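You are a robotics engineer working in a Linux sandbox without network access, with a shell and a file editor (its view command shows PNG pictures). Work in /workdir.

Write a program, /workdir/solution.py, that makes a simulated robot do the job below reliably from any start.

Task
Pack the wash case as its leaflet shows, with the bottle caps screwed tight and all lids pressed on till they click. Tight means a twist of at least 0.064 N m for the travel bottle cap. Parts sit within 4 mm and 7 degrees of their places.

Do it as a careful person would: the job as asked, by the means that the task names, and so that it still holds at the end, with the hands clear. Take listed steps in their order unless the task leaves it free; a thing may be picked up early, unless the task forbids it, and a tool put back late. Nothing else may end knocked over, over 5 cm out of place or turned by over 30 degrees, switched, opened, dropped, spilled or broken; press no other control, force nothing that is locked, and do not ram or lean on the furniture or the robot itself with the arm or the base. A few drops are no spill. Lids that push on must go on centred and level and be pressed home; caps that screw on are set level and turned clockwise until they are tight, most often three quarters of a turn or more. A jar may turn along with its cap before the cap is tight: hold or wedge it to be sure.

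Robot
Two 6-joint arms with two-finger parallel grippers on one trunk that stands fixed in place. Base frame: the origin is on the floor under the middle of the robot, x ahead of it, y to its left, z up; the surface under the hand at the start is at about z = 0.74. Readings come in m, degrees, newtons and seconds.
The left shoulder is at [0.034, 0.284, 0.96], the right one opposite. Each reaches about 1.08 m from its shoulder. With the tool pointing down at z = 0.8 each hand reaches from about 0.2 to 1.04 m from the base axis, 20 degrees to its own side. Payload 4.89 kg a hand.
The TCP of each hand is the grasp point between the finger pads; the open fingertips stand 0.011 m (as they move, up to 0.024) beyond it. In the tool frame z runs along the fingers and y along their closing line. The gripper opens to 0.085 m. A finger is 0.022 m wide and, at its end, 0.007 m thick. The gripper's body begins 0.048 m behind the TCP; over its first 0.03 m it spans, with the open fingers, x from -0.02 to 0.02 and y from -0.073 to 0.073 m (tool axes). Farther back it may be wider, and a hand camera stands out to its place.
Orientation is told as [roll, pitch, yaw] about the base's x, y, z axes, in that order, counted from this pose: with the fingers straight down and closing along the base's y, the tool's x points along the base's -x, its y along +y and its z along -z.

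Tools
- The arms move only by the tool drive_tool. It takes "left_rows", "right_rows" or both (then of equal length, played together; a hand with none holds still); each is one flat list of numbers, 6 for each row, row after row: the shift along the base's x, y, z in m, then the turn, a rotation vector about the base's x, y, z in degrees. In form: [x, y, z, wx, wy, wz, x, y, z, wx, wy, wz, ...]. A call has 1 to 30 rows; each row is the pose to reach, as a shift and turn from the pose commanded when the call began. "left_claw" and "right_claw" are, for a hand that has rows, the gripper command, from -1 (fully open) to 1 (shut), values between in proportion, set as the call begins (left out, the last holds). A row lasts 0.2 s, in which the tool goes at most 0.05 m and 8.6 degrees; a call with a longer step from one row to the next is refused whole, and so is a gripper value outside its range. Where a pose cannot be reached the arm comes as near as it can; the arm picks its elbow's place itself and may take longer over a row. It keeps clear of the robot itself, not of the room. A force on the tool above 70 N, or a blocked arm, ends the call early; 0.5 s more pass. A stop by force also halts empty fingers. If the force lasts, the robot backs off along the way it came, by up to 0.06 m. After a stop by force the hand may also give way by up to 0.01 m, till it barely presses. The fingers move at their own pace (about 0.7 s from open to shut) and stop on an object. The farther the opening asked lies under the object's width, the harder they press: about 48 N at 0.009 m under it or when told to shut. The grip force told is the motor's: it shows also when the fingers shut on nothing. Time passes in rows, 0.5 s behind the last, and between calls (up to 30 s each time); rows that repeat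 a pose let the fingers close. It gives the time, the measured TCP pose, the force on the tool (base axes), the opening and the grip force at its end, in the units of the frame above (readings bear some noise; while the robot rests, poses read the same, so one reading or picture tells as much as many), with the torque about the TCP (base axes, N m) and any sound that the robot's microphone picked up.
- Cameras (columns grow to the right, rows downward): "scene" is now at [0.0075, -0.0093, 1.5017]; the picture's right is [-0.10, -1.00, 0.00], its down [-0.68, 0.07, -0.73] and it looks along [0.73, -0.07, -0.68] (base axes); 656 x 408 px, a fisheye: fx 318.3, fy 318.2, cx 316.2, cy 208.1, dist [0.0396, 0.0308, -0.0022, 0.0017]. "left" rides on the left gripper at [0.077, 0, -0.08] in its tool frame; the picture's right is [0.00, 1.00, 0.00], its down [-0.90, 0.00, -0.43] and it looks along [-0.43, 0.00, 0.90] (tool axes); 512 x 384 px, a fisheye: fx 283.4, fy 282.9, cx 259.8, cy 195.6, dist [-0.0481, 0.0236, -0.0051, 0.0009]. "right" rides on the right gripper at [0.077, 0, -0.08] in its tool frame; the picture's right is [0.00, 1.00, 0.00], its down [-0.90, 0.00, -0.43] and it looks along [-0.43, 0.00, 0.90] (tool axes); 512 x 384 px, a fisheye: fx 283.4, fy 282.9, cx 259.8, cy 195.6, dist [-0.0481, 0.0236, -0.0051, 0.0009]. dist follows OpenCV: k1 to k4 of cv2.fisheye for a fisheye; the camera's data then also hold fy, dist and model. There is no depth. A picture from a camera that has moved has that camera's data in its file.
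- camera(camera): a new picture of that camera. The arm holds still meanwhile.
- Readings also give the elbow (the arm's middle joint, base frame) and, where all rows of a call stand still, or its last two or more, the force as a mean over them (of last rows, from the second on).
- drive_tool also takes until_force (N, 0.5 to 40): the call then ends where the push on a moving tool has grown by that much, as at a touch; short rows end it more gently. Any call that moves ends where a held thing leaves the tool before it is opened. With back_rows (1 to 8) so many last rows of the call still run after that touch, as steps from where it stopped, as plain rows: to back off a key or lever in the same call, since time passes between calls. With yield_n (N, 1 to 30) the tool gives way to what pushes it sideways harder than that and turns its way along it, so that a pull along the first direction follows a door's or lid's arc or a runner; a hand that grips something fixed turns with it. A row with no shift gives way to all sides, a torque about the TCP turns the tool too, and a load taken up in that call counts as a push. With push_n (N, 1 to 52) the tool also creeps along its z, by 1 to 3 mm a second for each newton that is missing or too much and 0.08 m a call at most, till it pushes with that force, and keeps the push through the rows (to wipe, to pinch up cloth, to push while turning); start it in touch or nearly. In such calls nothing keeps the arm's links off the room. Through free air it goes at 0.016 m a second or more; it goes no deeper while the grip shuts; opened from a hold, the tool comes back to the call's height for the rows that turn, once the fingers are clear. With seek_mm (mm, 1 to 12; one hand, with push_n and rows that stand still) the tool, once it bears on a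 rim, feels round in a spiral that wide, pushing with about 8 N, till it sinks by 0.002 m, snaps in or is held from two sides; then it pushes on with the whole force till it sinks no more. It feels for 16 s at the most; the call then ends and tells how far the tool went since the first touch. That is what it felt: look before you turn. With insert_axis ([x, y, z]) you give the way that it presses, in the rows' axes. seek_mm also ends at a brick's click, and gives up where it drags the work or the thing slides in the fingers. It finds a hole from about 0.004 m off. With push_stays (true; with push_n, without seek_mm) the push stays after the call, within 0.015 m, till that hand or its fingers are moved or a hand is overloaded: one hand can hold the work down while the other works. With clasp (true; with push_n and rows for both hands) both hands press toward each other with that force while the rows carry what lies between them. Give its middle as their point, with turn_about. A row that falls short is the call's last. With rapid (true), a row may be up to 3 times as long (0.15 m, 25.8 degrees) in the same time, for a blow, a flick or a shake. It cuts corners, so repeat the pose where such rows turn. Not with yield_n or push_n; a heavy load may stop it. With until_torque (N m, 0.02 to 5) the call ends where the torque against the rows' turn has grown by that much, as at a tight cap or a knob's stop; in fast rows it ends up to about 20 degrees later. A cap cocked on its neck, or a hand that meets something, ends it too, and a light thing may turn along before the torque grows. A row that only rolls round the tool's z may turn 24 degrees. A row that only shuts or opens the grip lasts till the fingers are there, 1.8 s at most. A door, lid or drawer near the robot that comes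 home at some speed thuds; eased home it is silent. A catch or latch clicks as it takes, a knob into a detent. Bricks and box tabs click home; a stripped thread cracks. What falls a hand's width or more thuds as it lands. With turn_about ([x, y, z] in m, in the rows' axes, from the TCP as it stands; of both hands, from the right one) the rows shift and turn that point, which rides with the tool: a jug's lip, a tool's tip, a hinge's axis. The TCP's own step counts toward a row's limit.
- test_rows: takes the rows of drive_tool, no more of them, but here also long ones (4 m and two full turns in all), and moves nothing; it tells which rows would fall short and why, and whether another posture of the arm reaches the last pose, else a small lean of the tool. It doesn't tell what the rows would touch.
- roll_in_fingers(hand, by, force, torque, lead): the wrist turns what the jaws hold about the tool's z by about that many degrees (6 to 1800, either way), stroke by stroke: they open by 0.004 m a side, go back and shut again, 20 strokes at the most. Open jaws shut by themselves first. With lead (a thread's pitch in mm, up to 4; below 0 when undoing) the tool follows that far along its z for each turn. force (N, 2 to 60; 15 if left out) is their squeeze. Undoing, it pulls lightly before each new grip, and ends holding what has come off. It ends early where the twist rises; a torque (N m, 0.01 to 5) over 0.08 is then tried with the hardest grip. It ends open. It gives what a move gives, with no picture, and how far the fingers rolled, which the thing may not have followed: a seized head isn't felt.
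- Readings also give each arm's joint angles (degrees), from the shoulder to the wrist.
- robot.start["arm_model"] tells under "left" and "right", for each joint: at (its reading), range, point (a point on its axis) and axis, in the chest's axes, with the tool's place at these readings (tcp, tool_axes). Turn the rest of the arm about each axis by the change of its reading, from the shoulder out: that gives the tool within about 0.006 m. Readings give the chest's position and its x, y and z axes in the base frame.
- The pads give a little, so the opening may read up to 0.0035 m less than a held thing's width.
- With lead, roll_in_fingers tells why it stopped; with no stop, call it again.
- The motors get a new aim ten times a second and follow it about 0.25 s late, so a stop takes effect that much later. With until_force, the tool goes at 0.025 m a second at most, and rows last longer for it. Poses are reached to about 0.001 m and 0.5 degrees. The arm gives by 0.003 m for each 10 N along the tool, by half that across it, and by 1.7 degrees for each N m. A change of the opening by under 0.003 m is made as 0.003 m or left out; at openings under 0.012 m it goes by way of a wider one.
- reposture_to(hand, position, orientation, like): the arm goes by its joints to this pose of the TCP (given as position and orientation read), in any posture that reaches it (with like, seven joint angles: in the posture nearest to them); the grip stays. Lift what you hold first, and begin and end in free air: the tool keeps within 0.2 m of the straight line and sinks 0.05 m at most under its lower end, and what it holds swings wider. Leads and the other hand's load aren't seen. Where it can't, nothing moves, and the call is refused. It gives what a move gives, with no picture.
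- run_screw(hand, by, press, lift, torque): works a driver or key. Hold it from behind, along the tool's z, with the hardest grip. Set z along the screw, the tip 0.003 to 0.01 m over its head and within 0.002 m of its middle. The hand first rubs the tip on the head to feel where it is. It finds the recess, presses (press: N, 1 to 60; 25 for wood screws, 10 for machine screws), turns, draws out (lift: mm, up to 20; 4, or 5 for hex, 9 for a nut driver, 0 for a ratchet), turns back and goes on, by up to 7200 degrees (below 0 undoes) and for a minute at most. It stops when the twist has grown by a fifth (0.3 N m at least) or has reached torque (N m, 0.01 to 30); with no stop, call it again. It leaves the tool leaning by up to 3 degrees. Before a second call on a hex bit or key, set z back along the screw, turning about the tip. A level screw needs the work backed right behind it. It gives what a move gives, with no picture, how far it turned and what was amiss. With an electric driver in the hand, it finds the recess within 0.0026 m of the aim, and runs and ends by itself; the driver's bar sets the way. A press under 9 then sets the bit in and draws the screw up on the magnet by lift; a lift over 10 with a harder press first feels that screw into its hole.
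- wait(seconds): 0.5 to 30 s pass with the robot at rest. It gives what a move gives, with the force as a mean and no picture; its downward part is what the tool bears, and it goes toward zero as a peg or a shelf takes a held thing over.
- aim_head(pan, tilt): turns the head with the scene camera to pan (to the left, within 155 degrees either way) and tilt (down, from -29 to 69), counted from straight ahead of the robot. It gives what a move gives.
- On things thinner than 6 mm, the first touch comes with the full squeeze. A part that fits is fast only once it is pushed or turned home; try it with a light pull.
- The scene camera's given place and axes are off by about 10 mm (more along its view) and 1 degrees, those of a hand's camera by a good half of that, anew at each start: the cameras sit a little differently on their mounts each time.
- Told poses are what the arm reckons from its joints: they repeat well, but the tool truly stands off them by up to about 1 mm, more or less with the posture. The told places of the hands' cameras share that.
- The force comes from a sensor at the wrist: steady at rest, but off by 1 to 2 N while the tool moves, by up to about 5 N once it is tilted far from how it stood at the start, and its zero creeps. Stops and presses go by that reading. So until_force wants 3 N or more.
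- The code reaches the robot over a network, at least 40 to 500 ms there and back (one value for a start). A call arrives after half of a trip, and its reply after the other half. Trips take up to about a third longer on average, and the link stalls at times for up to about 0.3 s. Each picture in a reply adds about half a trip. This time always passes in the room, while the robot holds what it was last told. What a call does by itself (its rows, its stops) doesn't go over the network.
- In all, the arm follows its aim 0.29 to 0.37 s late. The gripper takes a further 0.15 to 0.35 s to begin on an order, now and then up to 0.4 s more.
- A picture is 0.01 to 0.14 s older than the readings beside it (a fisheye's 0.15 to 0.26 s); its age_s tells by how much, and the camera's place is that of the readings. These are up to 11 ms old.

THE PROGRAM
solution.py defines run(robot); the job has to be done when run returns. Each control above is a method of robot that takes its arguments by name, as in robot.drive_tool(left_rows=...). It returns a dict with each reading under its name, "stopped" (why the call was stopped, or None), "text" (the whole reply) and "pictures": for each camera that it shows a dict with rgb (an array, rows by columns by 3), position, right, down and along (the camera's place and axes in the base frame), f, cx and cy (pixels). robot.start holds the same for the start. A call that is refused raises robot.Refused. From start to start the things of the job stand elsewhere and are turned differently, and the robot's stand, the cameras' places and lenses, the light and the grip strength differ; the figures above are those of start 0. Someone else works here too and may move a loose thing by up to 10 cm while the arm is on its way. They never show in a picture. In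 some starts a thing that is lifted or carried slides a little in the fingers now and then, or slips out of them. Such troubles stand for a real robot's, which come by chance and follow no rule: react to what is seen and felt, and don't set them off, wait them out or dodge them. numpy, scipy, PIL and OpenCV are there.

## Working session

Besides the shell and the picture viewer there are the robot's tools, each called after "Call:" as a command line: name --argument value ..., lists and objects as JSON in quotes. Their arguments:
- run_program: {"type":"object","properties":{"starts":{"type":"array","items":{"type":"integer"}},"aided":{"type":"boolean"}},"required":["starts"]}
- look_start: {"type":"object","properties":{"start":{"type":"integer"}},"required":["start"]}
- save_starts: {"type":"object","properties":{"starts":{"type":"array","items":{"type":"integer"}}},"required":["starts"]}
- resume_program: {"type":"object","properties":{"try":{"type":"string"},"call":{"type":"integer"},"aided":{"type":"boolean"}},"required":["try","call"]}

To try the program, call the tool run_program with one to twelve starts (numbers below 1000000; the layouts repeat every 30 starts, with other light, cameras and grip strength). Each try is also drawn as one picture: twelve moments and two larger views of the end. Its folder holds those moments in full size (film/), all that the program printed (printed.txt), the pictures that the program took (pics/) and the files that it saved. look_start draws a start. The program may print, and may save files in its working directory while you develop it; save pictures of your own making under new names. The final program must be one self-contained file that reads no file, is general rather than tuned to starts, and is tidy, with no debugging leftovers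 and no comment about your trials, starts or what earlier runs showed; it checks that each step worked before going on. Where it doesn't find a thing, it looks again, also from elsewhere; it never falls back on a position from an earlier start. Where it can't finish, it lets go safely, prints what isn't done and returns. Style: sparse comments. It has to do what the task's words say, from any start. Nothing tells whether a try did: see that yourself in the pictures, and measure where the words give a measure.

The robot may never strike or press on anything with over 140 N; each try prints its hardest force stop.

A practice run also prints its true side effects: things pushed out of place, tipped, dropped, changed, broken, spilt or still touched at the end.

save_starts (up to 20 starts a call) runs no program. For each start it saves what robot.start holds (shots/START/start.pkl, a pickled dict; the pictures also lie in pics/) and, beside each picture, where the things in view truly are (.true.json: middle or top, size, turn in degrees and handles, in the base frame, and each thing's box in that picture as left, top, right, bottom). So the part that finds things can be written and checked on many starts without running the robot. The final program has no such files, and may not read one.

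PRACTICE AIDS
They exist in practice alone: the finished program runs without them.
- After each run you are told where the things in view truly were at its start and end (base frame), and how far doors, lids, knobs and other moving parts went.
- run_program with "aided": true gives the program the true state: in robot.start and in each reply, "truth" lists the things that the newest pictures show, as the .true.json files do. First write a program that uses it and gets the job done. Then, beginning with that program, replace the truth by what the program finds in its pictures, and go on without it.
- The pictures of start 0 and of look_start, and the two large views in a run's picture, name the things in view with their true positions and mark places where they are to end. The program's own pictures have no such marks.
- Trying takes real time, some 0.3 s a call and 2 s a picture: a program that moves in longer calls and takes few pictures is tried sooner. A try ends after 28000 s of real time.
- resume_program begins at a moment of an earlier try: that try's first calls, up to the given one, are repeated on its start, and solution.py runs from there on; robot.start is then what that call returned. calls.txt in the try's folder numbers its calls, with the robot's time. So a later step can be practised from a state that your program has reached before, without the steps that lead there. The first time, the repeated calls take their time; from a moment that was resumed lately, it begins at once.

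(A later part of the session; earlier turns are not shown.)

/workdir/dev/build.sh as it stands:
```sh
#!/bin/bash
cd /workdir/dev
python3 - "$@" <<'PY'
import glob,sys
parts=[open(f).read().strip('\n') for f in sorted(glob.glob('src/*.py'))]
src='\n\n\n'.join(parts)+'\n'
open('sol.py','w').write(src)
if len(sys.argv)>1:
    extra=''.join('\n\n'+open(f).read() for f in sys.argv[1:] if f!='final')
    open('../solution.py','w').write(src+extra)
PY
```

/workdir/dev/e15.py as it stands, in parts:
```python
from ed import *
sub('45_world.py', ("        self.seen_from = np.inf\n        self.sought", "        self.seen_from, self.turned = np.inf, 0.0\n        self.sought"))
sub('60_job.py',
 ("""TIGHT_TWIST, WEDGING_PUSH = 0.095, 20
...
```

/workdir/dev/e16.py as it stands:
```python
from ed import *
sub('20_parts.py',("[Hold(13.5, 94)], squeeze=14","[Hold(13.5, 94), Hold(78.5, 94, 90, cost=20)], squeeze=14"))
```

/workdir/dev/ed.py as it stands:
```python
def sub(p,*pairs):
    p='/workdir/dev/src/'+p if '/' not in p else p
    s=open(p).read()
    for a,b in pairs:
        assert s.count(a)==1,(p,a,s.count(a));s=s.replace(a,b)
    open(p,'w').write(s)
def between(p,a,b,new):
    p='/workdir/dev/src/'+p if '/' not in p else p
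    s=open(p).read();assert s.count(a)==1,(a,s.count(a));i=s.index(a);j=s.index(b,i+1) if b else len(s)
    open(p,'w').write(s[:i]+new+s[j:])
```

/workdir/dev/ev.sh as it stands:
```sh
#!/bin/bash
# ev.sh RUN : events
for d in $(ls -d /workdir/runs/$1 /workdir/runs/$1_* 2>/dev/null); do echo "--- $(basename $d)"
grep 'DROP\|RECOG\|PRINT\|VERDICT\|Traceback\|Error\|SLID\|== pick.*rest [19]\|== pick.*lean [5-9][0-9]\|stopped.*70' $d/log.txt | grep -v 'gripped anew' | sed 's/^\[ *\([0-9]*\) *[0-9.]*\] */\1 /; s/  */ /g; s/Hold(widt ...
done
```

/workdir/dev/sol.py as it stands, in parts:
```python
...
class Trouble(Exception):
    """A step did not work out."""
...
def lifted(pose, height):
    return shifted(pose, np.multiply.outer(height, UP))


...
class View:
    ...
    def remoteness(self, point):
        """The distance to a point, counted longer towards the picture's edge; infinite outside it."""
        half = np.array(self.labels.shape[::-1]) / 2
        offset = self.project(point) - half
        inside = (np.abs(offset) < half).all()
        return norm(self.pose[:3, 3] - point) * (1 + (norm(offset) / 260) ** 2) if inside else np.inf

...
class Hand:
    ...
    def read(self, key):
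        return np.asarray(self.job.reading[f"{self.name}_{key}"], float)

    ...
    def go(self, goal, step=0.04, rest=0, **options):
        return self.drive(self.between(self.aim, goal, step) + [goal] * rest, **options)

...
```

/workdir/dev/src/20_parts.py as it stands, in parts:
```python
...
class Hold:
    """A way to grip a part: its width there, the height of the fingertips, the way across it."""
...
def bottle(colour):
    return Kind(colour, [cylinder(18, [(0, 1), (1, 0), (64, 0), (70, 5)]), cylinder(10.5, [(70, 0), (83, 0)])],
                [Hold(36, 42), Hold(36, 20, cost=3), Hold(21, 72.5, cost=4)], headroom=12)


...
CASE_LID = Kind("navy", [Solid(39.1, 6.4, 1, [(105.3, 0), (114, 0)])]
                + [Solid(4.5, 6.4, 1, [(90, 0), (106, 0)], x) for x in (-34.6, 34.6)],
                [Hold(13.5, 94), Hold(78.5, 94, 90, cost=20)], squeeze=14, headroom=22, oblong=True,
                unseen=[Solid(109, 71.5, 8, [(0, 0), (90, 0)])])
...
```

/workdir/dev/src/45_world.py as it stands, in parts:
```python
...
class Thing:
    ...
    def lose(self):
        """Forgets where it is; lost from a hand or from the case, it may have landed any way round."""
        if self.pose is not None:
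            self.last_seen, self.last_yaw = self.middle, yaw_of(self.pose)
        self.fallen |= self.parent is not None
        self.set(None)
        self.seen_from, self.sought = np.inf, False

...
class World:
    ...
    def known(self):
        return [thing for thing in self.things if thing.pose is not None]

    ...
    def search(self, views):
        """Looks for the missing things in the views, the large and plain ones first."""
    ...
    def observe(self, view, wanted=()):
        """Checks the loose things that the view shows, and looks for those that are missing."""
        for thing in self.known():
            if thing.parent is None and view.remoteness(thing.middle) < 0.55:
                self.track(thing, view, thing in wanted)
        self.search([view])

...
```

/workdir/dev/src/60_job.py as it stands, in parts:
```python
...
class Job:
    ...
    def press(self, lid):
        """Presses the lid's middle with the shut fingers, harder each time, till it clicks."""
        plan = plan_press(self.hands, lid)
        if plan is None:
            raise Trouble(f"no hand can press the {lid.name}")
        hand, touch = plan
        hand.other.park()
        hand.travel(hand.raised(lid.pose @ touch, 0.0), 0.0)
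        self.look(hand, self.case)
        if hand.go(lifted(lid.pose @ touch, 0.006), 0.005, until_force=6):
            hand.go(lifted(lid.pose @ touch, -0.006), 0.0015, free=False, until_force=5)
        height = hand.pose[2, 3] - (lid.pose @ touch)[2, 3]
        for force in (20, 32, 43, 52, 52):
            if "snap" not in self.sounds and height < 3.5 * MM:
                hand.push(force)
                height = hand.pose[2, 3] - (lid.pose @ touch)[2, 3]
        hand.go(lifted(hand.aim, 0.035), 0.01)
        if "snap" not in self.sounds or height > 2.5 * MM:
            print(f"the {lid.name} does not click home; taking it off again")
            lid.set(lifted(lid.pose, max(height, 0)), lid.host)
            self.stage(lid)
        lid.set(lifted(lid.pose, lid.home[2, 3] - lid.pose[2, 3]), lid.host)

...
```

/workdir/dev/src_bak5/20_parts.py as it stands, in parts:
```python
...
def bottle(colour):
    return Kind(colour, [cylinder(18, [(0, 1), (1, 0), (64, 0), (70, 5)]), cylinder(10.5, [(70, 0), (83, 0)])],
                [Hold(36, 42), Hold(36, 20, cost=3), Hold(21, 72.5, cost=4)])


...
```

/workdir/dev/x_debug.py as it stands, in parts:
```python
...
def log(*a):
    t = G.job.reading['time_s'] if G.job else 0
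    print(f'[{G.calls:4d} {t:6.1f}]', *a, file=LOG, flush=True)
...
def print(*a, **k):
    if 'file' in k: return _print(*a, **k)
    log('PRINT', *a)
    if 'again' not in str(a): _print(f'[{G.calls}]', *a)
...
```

View /workdir/pics/m.png

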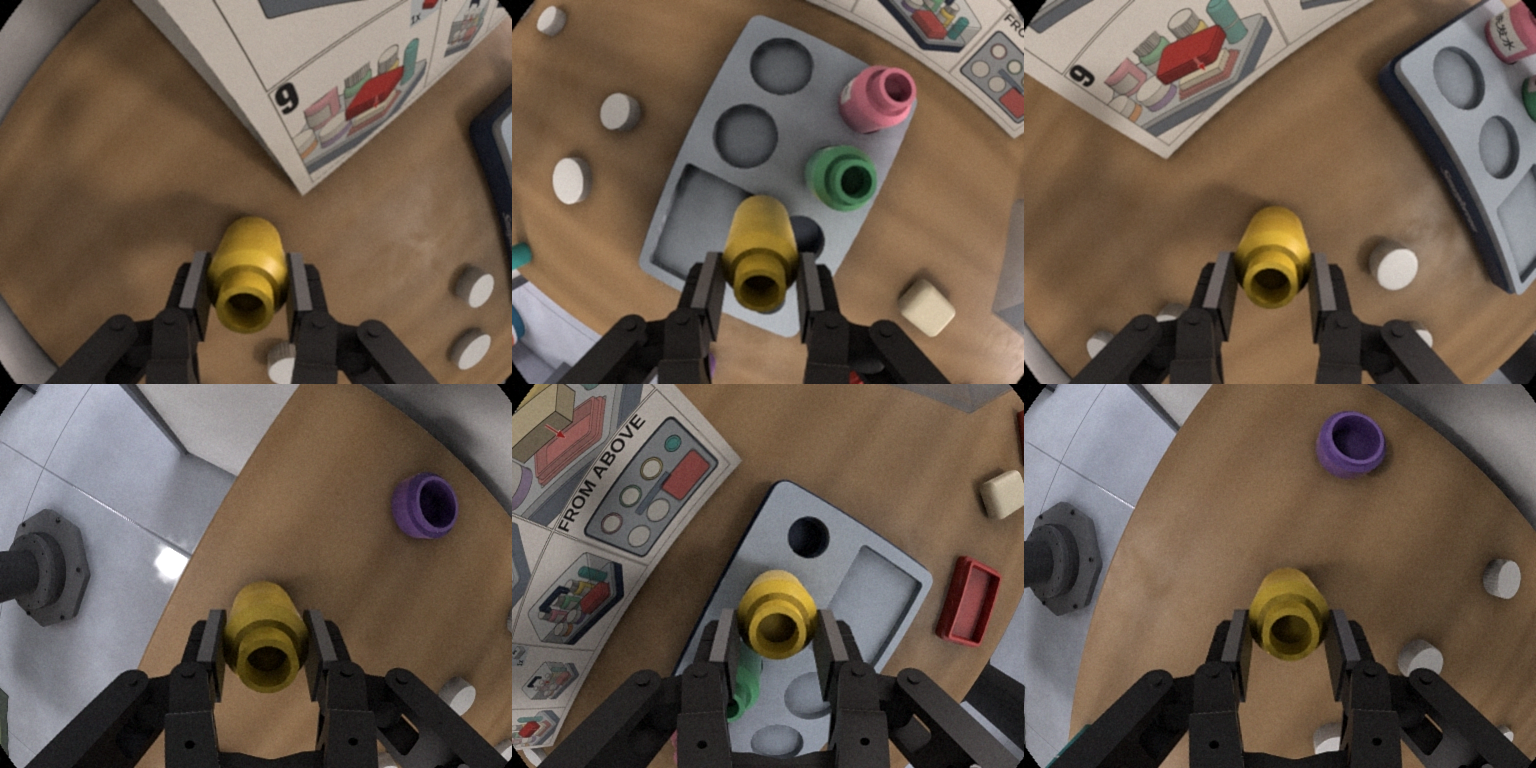

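```bash
cd /workdir/dev; cat > e17.py <<'EOF'
from ed import *
sub('20_parts.py',("Hold(21, 72.5, cost=4)], headroom=12)","Hold(21, 72.5, cost=4)])"))
sub('45_world.py',('''        for thing in self.known():
            if thing.parent is None and view.remoteness(thing.middle) < 0.55:
''','''        covered = [thing.parent for thing in self.things if thing.kind is CASE_LID]
        for thing in self.known():
            if thing.parent is None and thing not in covered and view.remoteness(thing.middle) < 0.55:
'''))
sub('60_job.py',('''        if hand.go(lifted(lid.pose @ touch, 0.006), 0.005, until_force=6):
            hand.go(lifted(lid.pose @ touch, -0.006), 0.0015, free=False, until_force=5)
''','''        if (hand.go(lifted(lid.pose @ touch, 0.006), 0.005, until_force=6)
                and hand.go(lifted(lid.pose @ touch, -0.009), 0.0015, rest=2, free=False, until_force=5)):
            lid.lose()
            raise Trouble(f"the fingers find no {lid.name} to press")
'''))
EOF
python3 e17.py; ./build.sh x_debug.py; diff <(cat src_bak6/*.py) <(cat src/*.py); python3 - <<'EOF'
import re,glob,collections
c=collections.Counter()
for f in sorted(glob.glob('/workdir/runs/04*/log.txt')):
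    L=open(f).read().split('\n')
    for k,l in enumerate(L):
        if '== press' in l:
            m=[x for x in L[k:k+14] if '_force=5' in x][:1]
            c[re.search(r'n(\d+)',m[0]).group(1)+' '+(re.search(r'stopped in row \d+',m[0]).group(0) if 'stopped' in m[0] else 'through') if m else 'none']+=1
print(c)
EOF
```

```text
190c190
<                 [Hold(36, 42), Hold(36, 20, cost=3), Hold(21, 72.5, cost=4)], headroom=12)
---
>                 [Hold(36, 42), Hold(36, 20, cost=3), Hold(21, 72.5, cost=4)])
215c215
<                 [Hold(13.5, 94)], squeeze=14, headroom=22, oblong=True,
---
>                 [Hold(13.5, 94), Hold(78.5, 94, 90, cost=20)], squeeze=14, headroom=22, oblong=True,
957a958
>         covered = [thing.parent for thing in self.things if thing.kind is CASE_LID]
959c960
<             if thing.parent is None and view.remoteness(thing.middle) < 0.55:
---
>             if thing.parent is None and thing not in covered and view.remoteness(thing.middle) < 0.55:
1824,1825c1825,1828
<         if hand.go(lifted(lid.pose @ touch, 0.006), 0.005, until_force=6):
<             hand.go(lifted(lid.pose @ touch, -0.006), 0.0015, free=False, until_force=5)
---
>         if (hand.go(lifted(lid.pose @ touch, 0.006), 0.005, until_force=6)
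>                 and hand.go(lifted(lid.pose @ touch, -0.009), 0.0015, rest=2, free=False, until_force=5)):
>             lid.lose()
>             raise Trouble(f"the fingers find no {lid.name} to press")
Counter({'8 stopped in row 8': 53, '9 stopped in row 9': 24, '8 stopped in row 7': 15, '9 stopped in row 8': 11})
```

Call:
run_program --starts '[194,160,213,226,241,242,244,245,246,248,251,252]' --aided true

```text
start 194: the program ran to its end; ended at 854 s after 390 calls; force stops 0; side effects: none; picture: runs/048_start194/film.png
truly, at the start (base frame, m): wash case middle [0.887, 0.064, 0.757], turned -88.0 degrees; shampoo bottle middle [0.9, 0.318, 0.781], turned 18.0 degrees; shower gel bottle middle [0.869, 0.246, 0.781], turned -4.0 degrees; conditioner bottle middle [0.727, 0.46, 0.781], turned 8.0 degrees; day cream pot middle [0.757, 0.321, 0.754], turned -13.0 degrees; night cream pot middle [0.784, 0.572, 0.754], turned -93.0 degrees; toothbrush tube middle [0.705, 0.244, 0.789], turned 89.0 degrees; travel soap dish middle [0.756, -0.057, 0.749], turned -74.0 degrees; guest soap middle [0.775, -0.175, 0.752], turned -122.0 degrees; travel bottle cap middle [0.943, 0.566, 0.75], turned 54.0 degrees; travel bottle cap middle [0.89, 0.383, 0.75], turned 91.0 degrees; travel bottle cap middle [0.909, 0.473, 0.75], turned -133.0 degrees; cream pot lid middle [0.734, 0.185, 0.748], turned -151.0 degrees; cream pot lid middle [1.089, 0.435, 0.748], turned 132.0 degrees; soap dish lid middle [0.742, -0.287, 0.751], turned 116.0 degrees; wash case lid middle [0.95, -0.3, 0.797], turned 117.0 degrees
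truly, at the end (base frame, m): wash case middle [0.889, 0.064, 0.757], turned -89.0 degrees; shampoo bottle middle [0.92, 0.138, 0.789], turned 139.0 degrees; shower gel bottle middle [0.921, 0.086, 0.789], turned 96.0 degrees; conditioner bottle middle [0.922, 0.034, 0.789], turned 167.0 degrees; day cream pot middle [0.857, 0.138, 0.779], turned -22.0 degrees; night cream pot middle [0.857, 0.082, 0.779], turned -132.0 degrees; toothbrush tube middle [0.922, -0.014, 0.794], turned 50.0 degrees; travel soap dish middle [0.756, -0.057, 0.749], turned -74.0 degrees; guest soap middle [0.775, -0.175, 0.752], turned -122.0 degrees; travel bottle cap middle [0.921, 0.086, 0.828], turned 44.0 degrees; travel bottle cap middle [0.92, 0.138, 0.828], turned 113.0 degrees; travel bottle cap middle [0.922, 0.034, 0.828], turned -134.0 degrees; cream pot lid middle [0.857, 0.138, 0.795], turned 160.0 degrees; cream pot lid middle [1.184, 0.454, 0.748], turned 134.0 degrees; soap dish lid middle [0.742, -0.287, 0.751], turned 116.0 degrees; wash case lid middle [0.95, -0.3, 0.797], turned 117.0 degrees
[388] Stopped: the night cream pot's lid cannot be gripped where it is.
[389] Not done: night cream pot's lid, soap dish, soap, soap dish lid, wash case lid.
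time 853.3 calls 389 cpu 39 VERDICT BAD night cream pot's lid:[-0.6 55.4 -0.1] soap dish:[-102.8  -66.4  -26.2] soap:[ -83.8 -184.4  -31. ] soap dish lid:[-116.8 -296.4  -37.8] caps [540, 540, 540]

start 160: the program ran to its end; ended at 1535 s after 570 calls; force stops 0; side effects: none; picture: runs/048_start160/film.png
truly, at the start (base frame, m): wash case middle [0.858, 0.086, 0.757], turned 175.0 degrees; shampoo bottle middle [0.928, 0.231, 0.781], turned 143.0 degrees; shower gel bottle middle [0.774, 0.35, 0.781], turned -46.0 degrees; conditioner bottle middle [1.01, 0.323, 0.781], turned -74.0 degrees; day cream pot middle [0.679, 0.455, 0.754], turned 117.0 degrees; night cream pot middle [0.666, 0.06, 0.754], turned -133.0 degrees; toothbrush tube middle [0.664, 0.297, 0.789], turned 129.0 degrees; travel soap dish middle [0.696, -0.116, 0.749], turned -21.0 degrees; guest soap middle [0.817, -0.118, 0.752], turned -105.0 degrees; travel bottle cap middle [0.859, 0.21, 0.75], turned 34.0 degrees; travel bottle cap middle [0.833, 0.425, 0.75], turned 35.0 degrees; travel bottle cap middle [0.921, 0.363, 0.75], turned -99.0 degrees; cream pot lid middle [0.784, 0.236, 0.748], turned 105.0 degrees; cream pot lid middle [0.936, 0.461, 0.748], turned 179.0 degrees; soap dish lid middle [0.679, -0.293, 0.751], turned -159.0 degrees; wash case lid middle [0.943, -0.301, 0.797], turned 117.0 degrees
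truly, at the end (base frame, m): wash case middle [0.854, 0.089, 0.757], turned 176.0 degrees; shampoo bottle middle [0.926, 0.051, 0.789], turned 143.0 degrees; shower gel bottle middle [0.874, 0.055, 0.789], turned 70.0 degrees; conditioner bottle middle [0.822, 0.06, 0.789], turned -26.0 degrees; night cream pot middle [0.875, 0.118, 0.779], turned -178.0 degrees; toothbrush tube middle [0.773, 0.062, 0.794], turned -26.0 degrees; travel soap dish middle [0.802, 0.125, 0.775], turned -4.0 degrees; travel bottle cap middle [0.822, 0.06, 0.828], turned 62.0 degrees; travel bottle cap middle [0.874, 0.055, 0.828], turned 150.0 degrees; travel bottle cap middle [0.926, 0.051, 0.828], turned -153.0 degrees; cream pot lid middle [0.875, 0.118, 0.795], turned 11.0 degrees; cream pot lid middle [0.93, 0.114, 0.795], turned 25.0 degrees; soap dish lid middle [0.802, 0.125, 0.789], turned 176.0 degrees; wash case lid middle [0.854, 0.089, 0.821], turned 176.0 degrees
[569] The wash case is packed and shut.
time 1534.8 calls 569 cpu 61 VERDICT BAD soap:unseen caps [540, 541, 539]

start 213: the program ran to its end; ended at 1070 s after 503 calls; force stops 0; side effects: none; picture: runs/048_start213/film.png
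truly, at the start (base frame, m): wash case middle [0.809, -0.029, 0.757], turned -73.0 degrees; shampoo bottle middle [0.646, 0.126, 0.781], turned 119.0 degrees; shower gel bottle middle [0.73, 0.286, 0.781], turned 105.0 degrees; conditioner bottle middle [0.712, 0.207, 0.781], turned 98.0 degrees; day cream pot middle [0.647, 0.023, 0.754], turned 118.0 degrees; night cream pot middle [0.623, 0.194, 0.754], turned 80.0 degrees; toothbrush tube middle [0.997, 0.371, 0.789], turned -5.0 degrees; travel soap dish middle [0.626, -0.11, 0.749], turned -88.0 degrees; guest soap middle [0.696, -0.24, 0.752], turned -142.0 degrees; travel bottle cap middle [0.805, 0.38, 0.75], turned -39.0 degrees; travel bottle cap middle [0.825, 0.152, 0.75], turned -102.0 degrees; travel bottle cap middle [0.888, 0.148, 0.75], turned -163.0 degrees; cream pot lid middle [0.873, 0.248, 0.748], turned -118.0 degrees; cream pot lid middle [0.663, 0.398, 0.748], turned 160.0 degrees; soap dish lid middle [0.659, -0.402, 0.751], turned -114.0 degrees; wash case lid middle [0.941, -0.347, 0.797], turned 37.0 degrees
truly, at the end (base frame, m): wash case middle [0.809, -0.028, 0.757], turned -74.0 degrees; shampoo bottle middle [0.819, 0.052, 0.789], turned 40.0 degrees; shower gel bottle middle [0.834, 0.002, 0.789], turned -52.0 degrees; conditioner bottle middle [0.848, -0.047, 0.789], turned -156.0 degrees; day cream pot middle [0.759, 0.035, 0.779], turned 82.0 degrees; night cream pot middle [0.774, -0.018, 0.779], turned 127.0 degrees; toothbrush tube middle [0.862, -0.094, 0.794], turned -109.0 degrees; travel soap dish middle [0.794, -0.088, 0.775], turned 107.0 degrees; guest soap middle [0.794, -0.088, 0.783], turned 106.0 degrees; travel bottle cap middle [0.848, -0.047, 0.828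], turned 27.0 degrees; travel bottle cap middle [0.834, 0.002, 0.828], turned 2.0 degrees; travel bottle cap middle [0.819, 0.052, 0.828], turned -92.0 degrees; cream pot lid middle [0.774, -0.018, 0.795], turned -73.0 degrees; cream pot lid middle [0.759, 0.035, 0.795], turned 101.0 degrees; soap dish lid middle [0.794, -0.088, 0.789], turned -73.0 degrees; wash case lid middle [0.809, -0.028, 0.821], turned -74.0 degrees
[502] The wash case is packed and shut.
time 1070.1 calls 502 cpu 54 VERDICT ok caps [540, 540, 540]

start 226: the program ran to its end; ended at 1378 s after 631 calls; force stops 0; side effects: none; picture: runs/048_start226/film.png
truly, at the start (base frame, m): wash case middle [0.794, 0.017, 0.757], turned -92.0 degrees; shampoo bottle middle [0.919, 0.196, 0.781], turned 73.0 degrees; shower gel bottle middle [0.929, 0.332, 0.781], turned -138.0 degrees; conditioner bottle middle [0.718, 0.272, 0.781], turned -14.0 degrees; day cream pot middle [0.823, 0.379, 0.754], turned 14.0 degrees; night cream pot middle [0.787, 0.188, 0.754], turned -174.0 degrees; toothbrush tube middle [0.674, 0.144, 0.789], turned -44.0 degrees; travel soap dish middle [0.726, -0.225, 0.749], turned 153.0 degrees; guest soap middle [0.778, -0.347, 0.752], turned 53.0 degrees; travel bottle cap middle [0.912, -0.031, 0.75], turned -70.0 degrees; travel bottle cap middle [0.956, 0.072, 0.75], turned -133.0 degrees; travel bottle cap middle [0.905, 0.407, 0.75], turned -58.0 degrees; cream pot lid middle [0.676, -0.021, 0.748], turned -68.0 degrees; cream pot lid middle [0.838, 0.301, 0.748], turned 14.0 degrees; soap dish lid middle [0.72, -0.436, 0.751], turned 2.0 degrees; wash case lid middle [0.917, -0.395, 0.797], turned -97.0 degrees
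truly, at the end (base frame, m): wash case middle [0.794, 0.019, 0.757], turned -92.0 degrees; shampoo bottle middle [0.83, 0.092, 0.789], turned -36.0 degrees; shower gel bottle middle [0.828, 0.039, 0.789], turned 120.0 degrees; conditioner bottle middle [0.825, -0.012, 0.789], turned 80.0 degrees; day cream pot middle [0.766, 0.095, 0.779], turned 83.0 degrees; night cream pot middle [0.764, 0.04, 0.779], turned -1.0 degrees; toothbrush tube middle [0.822, -0.062, 0.794], turned -137.0 degrees; travel soap dish middle [0.76, -0.034, 0.775], turned 88.0 degrees; guest soap middle [0.759, -0.033, 0.783], turned 87.0 degrees; travel bottle cap middle [0.83, 0.092, 0.828], turned 101.0 degrees; travel bottle cap middle [0.828, 0.039, 0.828], turned 59.0 degrees; cream pot lid middle [0.764, 0.04, 0.795], turned -114.0 degrees; cream pot lid middle [0.766, 0.095, 0.795], turned -158.0 degrees; soap dish lid middle [0.76, -0.034, 0.789], turned 88.0 degrees; wash case lid middle [0.794, 0.019, 0.821], turned 88.0 degrees
[630] The wash case is packed and shut.
time 1378.0 calls 630 cpu 78 VERDICT ok caps [541, 541, 539]

start 241: the program ran to its end; ended at 998 s after 494 calls; force stops 0; side effects: none; picture: runs/048_start241/film.png
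truly, at the start (base frame, m): wash case middle [0.803, -0.017, 0.757], turned -88.0 degrees; shampoo bottle middle [0.779, 0.493, 0.781], turned -119.0 degrees; shower gel bottle middle [0.734, 0.331, 0.781], turned 17.0 degrees; conditioner bottle middle [0.888, 0.427, 0.781], turned -66.0 degrees; day cream pot middle [0.673, 0.202, 0.754], turned 75.0 degrees; night cream pot middle [0.673, 0.119, 0.754], turned -64.0 degrees; toothbrush tube middle [0.836, 0.164, 0.789], turned 74.0 degrees; travel soap dish middle [0.656, -0.052, 0.749], turned -19.0 degrees; guest soap middle [0.618, -0.213, 0.752], turned 66.0 degrees; travel bottle cap middle [0.862, 0.252, 0.75], turned 95.0 degrees; travel bottle cap middle [0.669, 0.396, 0.75], turned -85.0 degrees; travel bottle cap middle [0.927, 0.276, 0.75], turned 50.0 degrees; cream pot lid middle [0.648, 0.282, 0.748], turned -157.0 degrees; cream pot lid middle [0.771, 0.184, 0.748], turned 168.0 degrees; soap dish lid middle [0.644, -0.347, 0.751], turned -21.0 degrees; wash case lid middle [0.872, -0.374, 0.797], turned -137.0 degrees
truly, at the end (base frame, m): wash case middle [0.804, -0.017, 0.757], turned -87.0 degrees; shampoo bottle middle [0.833, 0.058, 0.789], turned 174.0 degrees; shower gel bottle middle [0.835, 0.007, 0.789], turned 27.0 degrees; conditioner bottle middle [0.838, -0.045, 0.789], turned 77.0 degrees; day cream pot middle [0.771, 0.057, 0.779], turned 38.0 degrees; night cream pot middle [0.773, 0.001, 0.779], turned -12.0 degrees; toothbrush tube middle [0.839, -0.094, 0.794], turned 66.0 degrees; travel soap dish middle [0.776, -0.071, 0.775], turned -87.0 degrees; guest soap middle [0.775, -0.073, 0.783], turned 92.0 degrees; travel bottle cap middle [0.838, -0.045, 0.828],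 turned 26.0 degrees; travel bottle cap middle [0.835, 0.007, 0.828], turned -124.0 degrees; travel bottle cap middle [0.833, 0.058, 0.828], turned -37.0 degrees; cream pot lid middle [0.773, 0.001, 0.795], turned 75.0 degrees; cream pot lid middle [0.771, 0.057, 0.795], turned 41.0 degrees; soap dish lid middle [0.776, -0.071, 0.789], turned -88.0 degrees; wash case lid middle [0.804, -0.017, 0.821], turned 92.0 degrees
[493] The wash case is packed and shut.
time 997.6 calls 493 cpu 55 VERDICT ok caps [540, 539, 540]

start 242: the program ran to its end; ended at 1117 s after 505 calls; force stops 0; side effects: none; picture: runs/048_start242/film.png
truly, at the start (base frame, m): wash case middle [0.73, 0.145, 0.757], turned 147.0 degrees; shampoo bottle middle [0.666, 0.555, 0.781], turned 101.0 degrees; shower gel bottle middle [0.907, 0.181, 0.781], turned 62.0 degrees; conditioner bottle middle [0.838, 0.376, 0.781], turned 24.0 degrees; day cream pot middle [0.83, 0.451, 0.754], turned 24.0 degrees; night cream pot middle [0.774, 0.525, 0.754], turned 76.0 degrees; toothbrush tube middle [0.716, 0.305, 0.789], turned -166.0 degrees; travel soap dish middle [0.864, -0.054, 0.749], turned 107.0 degrees; guest soap middle [0.718, -0.06, 0.752], turned -179.0 degrees; travel bottle cap middle [0.952, 0.383, 0.75], turned 27.0 degrees; travel bottle cap middle [0.887, 0.524, 0.75], turned -33.0 degrees; travel bottle cap middle [0.782, 0.314, 0.75], turned 38.0 degrees; cream pot lid middle [0.732, 0.402, 0.748], turned 154.0 degrees; cream pot lid middle [0.642, 0.306, 0.748], turned 91.0 degrees; soap dish lid middle [0.72, -0.367, 0.751], turned 149.0 degrees; wash case lid middle [0.821, -0.205, 0.797], turned 175.0 degrees
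truly, at the end (base frame, m): wash case middle [0.731, 0.145, 0.757], turned 147.0 degrees; shampoo bottle middle [0.776, 0.078, 0.789], turned -123.0 degrees; shower gel bottle middle [0.733, 0.106, 0.789], turned -55.0 degrees; conditioner bottle middle [0.689, 0.135, 0.789], turned -73.0 degrees; day cream pot middle [0.81, 0.132, 0.779], turned 39.0 degrees; night cream pot middle [0.764, 0.161, 0.779], turned -111.0 degrees; toothbrush tube middle [0.647, 0.161, 0.794], turned 132.0 degrees; travel soap dish middle [0.702, 0.2, 0.775], turned 147.0 degrees; guest soap middle [0.703, 0.2, 0.783], turned -34.0 degrees; travel bottle cap middle [0.776, 0.078, 0.828], turned 73.0 degrees; travel bottle cap middle [0.733, 0.106, 0.828], turned -9.0 degrees; travel bottle cap middle [0.689, 0.135, 0.828], turned 154.0 degrees; cream pot lid middle [0.764, 0.161, 0.795], turned 156.0 degrees; cream pot lid middle [0.81, 0.132, 0.795], turned -166.0 degrees; soap dish lid middle [0.702, 0.2, 0.789], turned 148.0 degrees; wash case lid middle [0.731, 0.145, 0.821], turned -32.0 degrees
[504] The wash case is packed and shut.
time 1116.3 calls 504 cpu 53 VERDICT ok caps [540, 539, 540]

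start 244: the program ran to its end; ended at 960 s after 489 calls; force stops 0; side effects: none; picture: runs/048_start244/film.png
truly, at the start (base frame, m): wash case middle [0.786, 0.02, 0.757], turned -88.0 degrees; shampoo bottle middle [0.918, 0.301, 0.781], turned 109.0 degrees; shower gel bottle middle [0.866, 0.398, 0.781], turned -44.0 degrees; conditioner bottle middle [0.835, 0.303, 0.781], turned 153.0 degrees; day cream pot middle [0.665, -0.039, 0.754], turned 140.0 degrees; night cream pot middle [0.866, 0.222, 0.754], turned 93.0 degrees; toothbrush tube middle [0.684, 0.243, 0.789], turned 22.0 degrees; travel soap dish middle [0.7, -0.156, 0.749], turned -79.0 degrees; guest soap middle [0.64, -0.259, 0.752], turned 4.0 degrees; travel bottle cap middle [0.994, 0.395, 0.75], turned 96.0 degrees; travel bottle cap middle [0.701, 0.42, 0.75], turned 168.0 degrees; travel bottle cap middle [0.905, 0.086, 0.75], turned -58.0 degrees; cream pot lid middle [0.631, 0.144, 0.748], turned 151.0 degrees; cream pot lid middle [0.735, 0.352, 0.748], turned 15.0 degrees; soap dish lid middle [0.828, -0.169, 0.751], turned 62.0 degrees; wash case lid middle [0.854, -0.349, 0.797], turned -1.0 degrees
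truly, at the end (base frame, m): wash case middle [0.783, 0.018, 0.757], turned -88.0 degrees; shampoo bottle middle [0.813, 0.093, 0.789], turned 139.0 degrees; shower gel bottle middle [0.814, 0.042, 0.789], turned -123.0 degrees; conditioner bottle middle [0.817, -0.011, 0.789], turned -165.0 degrees; day cream pot middle [0.75, 0.091, 0.779], turned 95.0 degrees; night cream pot middle [0.752, 0.036, 0.779], turned 115.0 degrees; toothbrush tube middle [0.818, -0.059, 0.794], turned 134.0 degrees; travel soap dish middle [0.755, -0.036, 0.775], turned 92.0 degrees; guest soap middle [0.755, -0.036, 0.783], turned -88.0 degrees; travel bottle cap middle [0.814, 0.042, 0.828], turned 98.0 degrees; travel bottle cap middle [0.813, 0.093, 0.828], turned -22.0 degrees; travel bottle cap middle [0.817, -0.011, 0.828], turned 105.0 degrees; cream pot lid middle [0.75, 0.091, 0.795], turned 73.0 degrees; cream pot lid middle [0.752, 0.036, 0.795], turned 127.0 degrees; soap dish lid middle [0.755, -0.036, 0.789], turned 92.0 degrees; wash case lid middle [0.783, 0.018, 0.821], turned -88.0 degrees
[488] The wash case is packed and shut.
time 960.1 calls 488 cpu 49 VERDICT ok caps [540, 540, 539]

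start 245: the program ran to its end; ended at 1030 s after 484 calls; force stops 0; side effects: none; picture: runs/048_start245/film.png
truly, at the start (base frame, m): wash case middle [0.788, 0.103, 0.757], turned -175.0 degrees; shampoo bottle middle [0.905, -0.052, 0.781], turned -89.0 degrees; shower gel bottle middle [0.748, 0.427, 0.781], turned -31.0 degrees; conditioner bottle middle [0.885, 0.353, 0.781], turned -104.0 degrees; day cream pot middle [0.891, 0.235, 0.754], turned -36.0 degrees; night cream pot middle [0.993, 0.297, 0.754], turned -168.0 degrees; toothbrush tube middle [0.829, 0.336, 0.789], turned 124.0 degrees; travel soap dish middle [0.669, -0.092, 0.749], turned -127.0 degrees; guest soap middle [0.848, -0.145, 0.752], turned -167.0 degrees; travel bottle cap middle [0.842, -0.053, 0.75], turned 27.0 degrees; travel bottle cap middle [0.71, 0.345, 0.75], turned -116.0 degrees; travel bottle cap middle [0.823, 0.255, 0.75], turned 27.0 degrees; cream pot lid middle [0.674, 0.265, 0.748], turned -154.0 degrees; cream pot lid middle [0.613, 0.134, 0.748], turned -173.0 degrees; soap dish lid middle [0.687, -0.358, 0.751], turned 148.0 degrees; wash case lid middle [0.954, -0.389, 0.797], turned -91.0 degrees
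truly, at the end (base frame, m): wash case middle [0.793, 0.104, 0.757], turned -175.0 degrees; shampoo bottle middle [0.87, 0.079, 0.79], turned -143.0 degrees; shower gel bottle middle [0.819, 0.074, 0.789], turned -103.0 degrees; conditioner bottle middle [0.767, 0.069, 0.79], turned -140.0 degrees; day cream pot middle [0.863, 0.142, 0.779], turned -119.0 degrees; night cream pot middle [0.809, 0.136, 0.779], turned 78.0 degrees; toothbrush tube middle [0.717, 0.064, 0.794], turned -31.0 degrees; travel soap dish middle [0.737, 0.131, 0.775], turned 5.0 degrees; guest soap middle [0.736, 0.131, 0.783], turned 5.0 degrees; travel bottle cap middle [0.767, 0.069, 0.828], turned 131.0 degrees; travel bottle cap middle [0.87, 0.079, 0.828], turned 88.0 degrees; travel bottle cap middle [0.819, 0.074, 0.828], turned -165.0 degrees; cream pot lid middle [0.809, 0.136, 0.795], turned 161.0 degrees; cream pot lid middle [0.863, 0.142, 0.795], turned 22.0 degrees; soap dish lid middle [0.737, 0.131, 0.789], turned -174.0 degrees; wash case lid middle [0.793, 0.104, 0.821], turned -175.0 degrees
[483] The wash case is packed and shut.
time 1030.0 calls 483 cpu 51 VERDICT ok caps [541, 540, 539]

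start 246: the program ran to its end; ended at 1194 s after 524 calls; force stops 0; side effects: none; picture: runs/048_start246/film.png
truly, at the start (base frame, m): wash case middle [0.796, -0.003, 0.757], turned -90.0 degrees; shampoo bottle middle [0.91, -0.007, 0.781], turned -110.0 degrees; shower gel bottle middle [0.85, 0.408, 0.781], turned -99.0 degrees; conditioner bottle middle [0.814, 0.218, 0.781], turned -85.0 degrees; day cream pot middle [0.911, 0.295, 0.754], turned 34.0 degrees; night cream pot middle [0.696, 0.199, 0.754], turned 26.0 degrees; toothbrush tube middle [0.693, 0.29, 0.789], turned -27.0 degrees; travel soap dish middle [0.649, 0.046, 0.749], turned -1.0 degrees; guest soap middle [0.637, -0.086, 0.752], turned -25.0 degrees; travel bottle cap middle [0.628, 0.247, 0.75], turned 66.0 degrees; travel bottle cap middle [0.779, 0.159, 0.75], turned 36.0 degrees; travel bottle cap middle [0.898, 0.14, 0.75], turned 13.0 degrees; cream pot lid middle [0.902, 0.205, 0.748], turned 160.0 degrees; cream pot lid middle [0.633, 0.398, 0.748], turned -64.0 degrees; soap dish lid middle [0.892, -0.2, 0.751], turned -106.0 degrees; wash case lid middle [0.795, -0.389, 0.797], turned 157.0 degrees
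truly, at the end (base frame, m): wash case middle [0.794, -0.002, 0.757], turned -93.0 degrees; shampoo bottle middle [0.831, 0.07, 0.789], turned 168.0 degrees; shower gel bottle middle [0.828, 0.018, 0.789], turned -152.0 degrees; conditioner bottle middle [0.826, -0.033, 0.789], turned 5.0 degrees; day cream pot middle [0.767, 0.075, 0.779], turned -9.0 degrees; night cream pot middle [0.765, 0.019, 0.779], turned 63.0 degrees; toothbrush tube middle [0.822, -0.082, 0.794], turned 80.0 degrees; travel soap dish middle [0.76, -0.054, 0.775], turned 87.0 degrees; guest soap middle [0.758, -0.053, 0.783], turned -93.0 degrees; travel bottle cap middle [0.826, -0.033, 0.828], turned 77.0 degrees; travel bottle cap middle [0.831, 0.07, 0.828], turned 110.0 degrees; cream pot lid middle [0.765, 0.019, 0.795], turned 16.0 degrees; cream pot lid middle [0.767, 0.075, 0.795], turned 53.0 degrees; soap dish lid middle [0.76, -0.054, 0.789], turned -92.0 degrees; wash case lid middle [0.794, -0.002, 0.821], turned -93.0 degrees
[523] The wash case is packed and shut.
time 1193.1 calls 523 cpu 51 VERDICT ok caps [540, 540, 539]

start 248: the program ran to its end; ended at 1034 s after 488 calls; force stops 0; side effects: none; picture: runs/048_start248/film.png
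truly, at the start (base frame, m): wash case middle [0.797, 0.034, 0.757], turned 168.0 degrees; shampoo bottle middle [0.96, 0.294, 0.781], turned 71.0 degrees; shower gel bottle middle [0.675, 0.482, 0.781], turned -143.0 degrees; conditioner bottle middle [0.797, 0.393, 0.781], turned 162.0 degrees; day cream pot middle [0.72, 0.18, 0.754], turned -170.0 degrees; night cream pot middle [0.7, 0.377, 0.754], turned 40.0 degrees; toothbrush tube middle [0.883, 0.192, 0.789], turned 40.0 degrees; travel soap dish middle [0.834, -0.141, 0.749], turned -166.0 degrees; guest soap middle [0.742, -0.134, 0.752], turned 95.0 degrees; travel bottle cap middle [0.882, 0.302, 0.75], turned -101.0 degrees; travel bottle cap middle [0.698, 0.284, 0.75], turned -35.0 degrees; travel bottle cap middle [0.818, 0.233, 0.75], turned -23.0 degrees; cream pot lid middle [0.665, -0.106, 0.748], turned -36.0 degrees; cream pot lid middle [0.615, 0.319, 0.748], turned -156.0 degrees; soap dish lid middle [0.687, -0.293, 0.751], turned -89.0 degrees; wash case lid middle [0.837, -0.378, 0.797], turned -77.0 degrees
truly, at the end (base frame, m): wash case middle [0.799, 0.033, 0.757], turned 168.0 degrees; shampoo bottle middle [0.865, -0.014, 0.789], turned 27.0 degrees; shower gel bottle middle [0.815, -0.003, 0.789], turned 132.0 degrees; conditioner bottle middle [0.764, 0.008, 0.789], turned 81.0 degrees; day cream pot middle [0.878, 0.047, 0.779], turned -61.0 degrees; night cream pot middle [0.825, 0.059, 0.779], turned 130.0 degrees; toothbrush tube middle [0.715, 0.019, 0.794], turned -2.0 degrees; travel soap dish middle [0.753, 0.076, 0.775], turned 168.0 degrees; guest soap middle [0.752, 0.075, 0.783], turned 169.0 degrees; travel bottle cap middle [0.764, 0.008, 0.828], turned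 143.0 degrees; travel bottle cap middle [0.815, -0.003, 0.828], turned -153.0 degrees; travel bottle cap middle [0.865, -0.014, 0.828], turned -97.0 degrees; cream pot lid middle [0.825, 0.059, 0.795], turned -88.0 degrees; cream pot lid middle [0.878, 0.047, 0.795], turned -40.0 degrees; soap dish lid middle [0.753, 0.076, 0.789], turned 168.0 degrees; wash case lid middle [0.799, 0.033, 0.821], turned 168.0 degrees
[487] The wash case is packed and shut.
time 1033.6 calls 487 cpu 51 VERDICT ok caps [540, 539, 540]

start 251: the program ran to its end; ended at 1053 s after 522 calls; force stops 0; side effects: none; picture: runs/048_start251/film.png
truly, at the start (base frame, m): wash case middle [0.729, 0.014, 0.757], turned -19.0 degrees; shampoo bottle middle [0.885, 0.186, 0.781], turned -178.0 degrees; shower gel bottle middle [0.812, 0.177, 0.781], turned -172.0 degrees; conditioner bottle middle [0.901, 0.056, 0.781], turned 146.0 degrees; day cream pot middle [0.655, 0.438, 0.754], turned 96.0 degrees; night cream pot middle [0.782, 0.475, 0.754], turned -160.0 degrees; toothbrush tube middle [0.717, 0.171, 0.789], turned -120.0 degrees; travel soap dish middle [0.663, -0.177, 0.749], turned 126.0 degrees; guest soap middle [0.821, -0.169, 0.752], turned -42.0 degrees; travel bottle cap middle [0.856, 0.442, 0.75], turned 176.0 degrees; travel bottle cap middle [0.938, 0.263, 0.75], turned -116.0 degrees; travel bottle cap middle [0.909, 0.351, 0.75], turned 174.0 degrees; cream pot lid middle [0.632, 0.188, 0.748], turned -63.0 degrees; cream pot lid middle [0.693, 0.348, 0.748], turned 142.0 degrees; soap dish lid middle [0.634, -0.36, 0.751], turned 125.0 degrees; wash case lid middle [0.813, -0.386, 0.797], turned 97.0 degrees
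truly, at the end (base frame, m): wash case middle [0.731, 0.015, 0.757], turned -19.0 degrees; shampoo bottle middle [0.672, 0.07, 0.789], turned 148.0 degrees; shower gel bottle middle [0.721, 0.053, 0.789], turned -150.0 degrees; conditioner bottle middle [0.771, 0.035, 0.789], turned 124.0 degrees; day cream pot middle [0.651, 0.01, 0.779], turned 56.0 degrees; night cream pot middle [0.703, -0.008, 0.779], turned 131.0 degrees; toothbrush tube middle [0.817, 0.018, 0.794], turned -140.0 degrees; travel soap dish middle [0.771, -0.031, 0.775], turned 160.0 degrees; guest soap middle [0.77, -0.032, 0.783], turned 160.0 degrees; travel bottle cap middle [0.672, 0.07, 0.828], turned -32.0 degrees; travel bottle cap middle [0.771, 0.035, 0.828], turned 174.0 degrees; travel bottle cap middle [0.721, 0.053, 0.828], turned -115.0 degrees; cream pot lid middle [0.703, -0.008, 0.795], turned 136.0 degrees; cream pot lid middle [0.651, 0.01, 0.795], turned -127.0 degrees; soap dish lid middle [0.771, -0.031, 0.789], turned 160.0 degrees; wash case lid middle [0.731, 0.015, 0.821], turned -19.0 degrees
[521] The wash case is packed and shut.
time 1052.6 calls 521 cpu 52 VERDICT ok caps [540, 540, 540]

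start 252: the program ran to its end; ended at 1140 s after 497 calls; force stops 0; side effects: none; picture: runs/048_start252/film.png
truly, at the start (base frame, m): wash case middle [0.786, 0.002, 0.757], turned -86.0 degrees; shampoo bottle middle [0.876, 0.156, 0.781], turned -78.0 degrees; shower gel bottle middle [0.962, 0.282, 0.781], turned -88.0 degrees; conditioner bottle middle [0.789, 0.265, 0.781], turned -142.0 degrees; day cream pot middle [0.875, 0.358, 0.754], turned 73.0 degrees; night cream pot middle [0.608, 0.271, 0.754], turned 124.0 degrees; toothbrush tube middle [0.693, 0.249, 0.789], turned -130.0 degrees; travel soap dish middle [0.647, -0.017, 0.749], turned -11.0 degrees; guest soap middle [0.67, -0.185, 0.752], turned -151.0 degrees; travel bottle cap middle [0.92, -0.15, 0.75], turned 133.0 degrees; travel bottle cap middle [0.626, 0.186, 0.75], turned -84.0 degrees; travel bottle cap middle [0.654, 0.466, 0.75], turned 79.0 degrees; cream pot lid middle [0.642, 0.351, 0.748], turned -43.0 degrees; cream pot lid middle [0.609, 0.105, 0.748], turned 63.0 degrees; soap dish lid middle [0.705, -0.288, 0.751], turned 116.0 degrees; wash case lid middle [0.95, -0.368, 0.797], turned -47.0 degrees
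truly, at the end (base frame, m): wash case middle [0.787, 0.0, 0.757], turned -87.0 degrees; shampoo bottle middle [0.815, 0.075, 0.789], turned 174.0 degrees; shower gel bottle middle [0.818, 0.023, 0.789], turned -167.0 degrees; conditioner bottle middle [0.821, -0.029, 0.789], turned 116.0 degrees; day cream pot middle [0.752, 0.072, 0.779], turned -17.0 degrees; night cream pot middle [0.755, 0.016, 0.779], turned 169.0 degrees; toothbrush tube middle [0.824, -0.077, 0.794], turned -30.0 degrees; travel soap dish middle [0.76, -0.057, 0.775], turned 93.0 degrees; guest soap middle [0.759, -0.056, 0.783], turned -87.0 degrees; travel bottle cap middle [0.815, 0.075, 0.828], turned 35.0 degrees; travel bottle cap middle [0.821, -0.029, 0.828], turned 155.0 degrees; cream pot lid middle [0.752, 0.072, 0.795], turned -17.0 degrees; cream pot lid middle [0.755, 0.016, 0.795], turned -100.0 degrees; soap dish lid middle [0.76, -0.057, 0.789], turned 93.0 degrees; wash case lid middle [0.787, 0.0, 0.821], turned 93.0 degrees
[496] The wash case is packed and shut.
time 1139.2 calls 496 cpu 55 VERDICT ok caps [541, 541, 540]
```

```bash
cd /workdir/dev; ./ev.sh 048 | cut -c1-900; ./build.sh final; rm -rf /workdir/__pycache__; cp /workdir/solution.py final_v2.py; python3 - <<'EOF'
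import ast,re
s=open('/workdir/solution.py').read();ast.parse(s)
print(len(s.split('\n')),'lines; longest',max(map(len,s.split('\n'))))
print([w for w in ('truth','pickle','open(','log(','debug','CFG','time.') if w in s.replace('np.log(','')])
print('\n'.join(l.strip() for l in s.split('\n') if l.strip().startswith('#') and '-----' not in l))
EOF
python3 -m pyflakes /workdir/solution.py 2>&1 | head
```

```text
--- 048_start160
111 shampoo bottle's cap has moved | 129 SLID? [-0.24 -0. 2.25] [-0. 4.95 0. ] | 144 left hand was held up on its way | 146 left hand was held up on its way | 148 left hand was held up on its way | 569 PRINT The wash case is packed and shut. | 569 VERDICT BAD soap:unseen caps [540, 541, 539] | 
--- 048_start194
220 SLID? [-0.63 -0.01 1.99] [-0. 3.45 0.02] | 376 night cream pot's lid has moved | 376 night cream pot's lid cannot be gripped where it is | 380 night cream pot's lid cannot be gripped where it is | 382 night cream pot's lid cannot be gripped where it is | 384 night cream pot's lid cannot be gripped where it is | 386 night cream pot's lid cannot be gripped where it is | 388 PRINT Stopped: the night cream pot's lid cannot be gripped where it is. | 389 PRINT Not done: night cream pot's lid, soap dish, soap, soap dish lid, wash case lid. | 389 VERDICT BAD night cream pot's lid:[-0.6 55.4 -0.1] soap dish:[-102.8 -66.4 -26.2] soap:[ -83.8 -184.4 -31. | 
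--- 048_start213
324 day cream pot's lid has moved | 340 SLID? [ 1.59 0.02 -2.9 ] [ 0. -12. -0.06] | 502 PRINT The wash case is packed and shut. | 502 VERDICT ok caps [540, 540, 540] | 
--- 048_start226
116 R False 4 truth None None | 132 R True 4 lean 179 err None False truth None None | 132 pick left 30,6 lean 114 rest 90 cost 42.1 | 156 R True 4 lean 90 err [-0.66 -0.18 -0.24] False t 90 | 156 pick left 30,6 lean 90 rest 90 cost 30.3 | 179 R True 4 lean 91 err [-0.41 0.1 -0.43] False t 90 | 179 pick left 30,6 lean 60 rest 0 cost 11.6 | 190 fingers did not take the shampoo bottle's cap as meant | 199 R True 4 lean 90 err [-0.39 -0.02 -0.07] False t 90 | 199 pick left 30,6 lean 60 rest 0 cost 11.6 | 470 night cream pot's lid has moved | 614 SLID? [-0.8 -0. 14.3] [ 0. -0.45 -0. ] | 630 PRINT The wash case is packed and shut. | 630 VERDICT ok caps [541, 541, 539] | 
--- 048_start241
210 SLID? [-0.22 0. 2.29] [-0. 0.15 -0. ] | 475 SLID? [-0.23 0.01 7. ] [-0. -0. -0.] | 493 PRINT The wash case is packed and shut. | 493 VERDICT ok caps [540, 539, 540] | 
--- 048_start242
313 SLID? [-0.71 0. -0.23] [-0. 0. 0.] | 504 PRINT The wash case is packed and shut. | 504 VERDICT ok caps [540, 539, 540] | 
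--- 048_start244
488 PRINT The wash case is packed and shut. | 488 VERDICT ok caps [540, 540, 539] | 
--- 048_start245
483 PRINT The wash case is packed and shut. | 483 VERDICT ok caps [541, 540, 539] | 
--- 048_start246
196 conditioner bottle's cap has moved | 523 PRINT The wash case is packed and shut. | 523 VERDICT ok caps [540, 540, 539] | 
--- 048_start248
151 shower gel bottle's cap has moved | 487 PRINT The wash case is packed and shut. | 487 VERDICT ok caps [540, 539, 540] | 
--- 048_start251
220 SLID? [-0.21 -0. -2.4 ] [ 0. 0.15 -0. ] | 444 SLID? [-1.2 0.01 5.22] [ 0. -5.1 0.01] | 521 PRINT The wash case is packed and shut. | 521 VERDICT ok caps [540, 540, 540] | 
--- 048_start252
342 night cream pot's lid has moved | 496 PRINT The wash case is packed and shut. | 496 VERDICT ok caps [541, 541, 540] | 
1942 lines; longest 120
[]
# Two rings (inset, height) with a bright rim or band between them that tells one end from the other.
# The leaflet's steps in their order: name, kind, host, seat.
# Log red/green and log blue/green against the table's wood: a span, its tolerance, the least brightness.
# What glare or shade can make of a colour, and how far that counts.
# Shading changes brightness, the edge changes hue too: brightness counts less.
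# The hand's body, its camera and the block opposite, as spheres in the tool frame.
# The walls in the table's frame, and the leaflet on its stand in its own.
# How far a pose is expected to be off: along (mm) and round (degrees) two level axes and the upright one.
# A shoved thing still matches with the edges that run its way, so a fresh search gets to compete.
# Metres of way that a metre of each position and a degree of each angle count for.
# A step is planned with a gap round the fingers; it is given up only if they would cut in by this much.
# A lying part can best be stood up if its top points at the robot.
# The twist at which a cap counts as tight, well above the 0.064 N m asked, and the push that holds its bottle.
# Degrees of thread. A tilted hand feels twist that is not there, so only a jam stops the cap short of them.
# In the hand the part will hide its place, so that is measured first, from where the hand will be.
python3.13: No module named pyflakes
```

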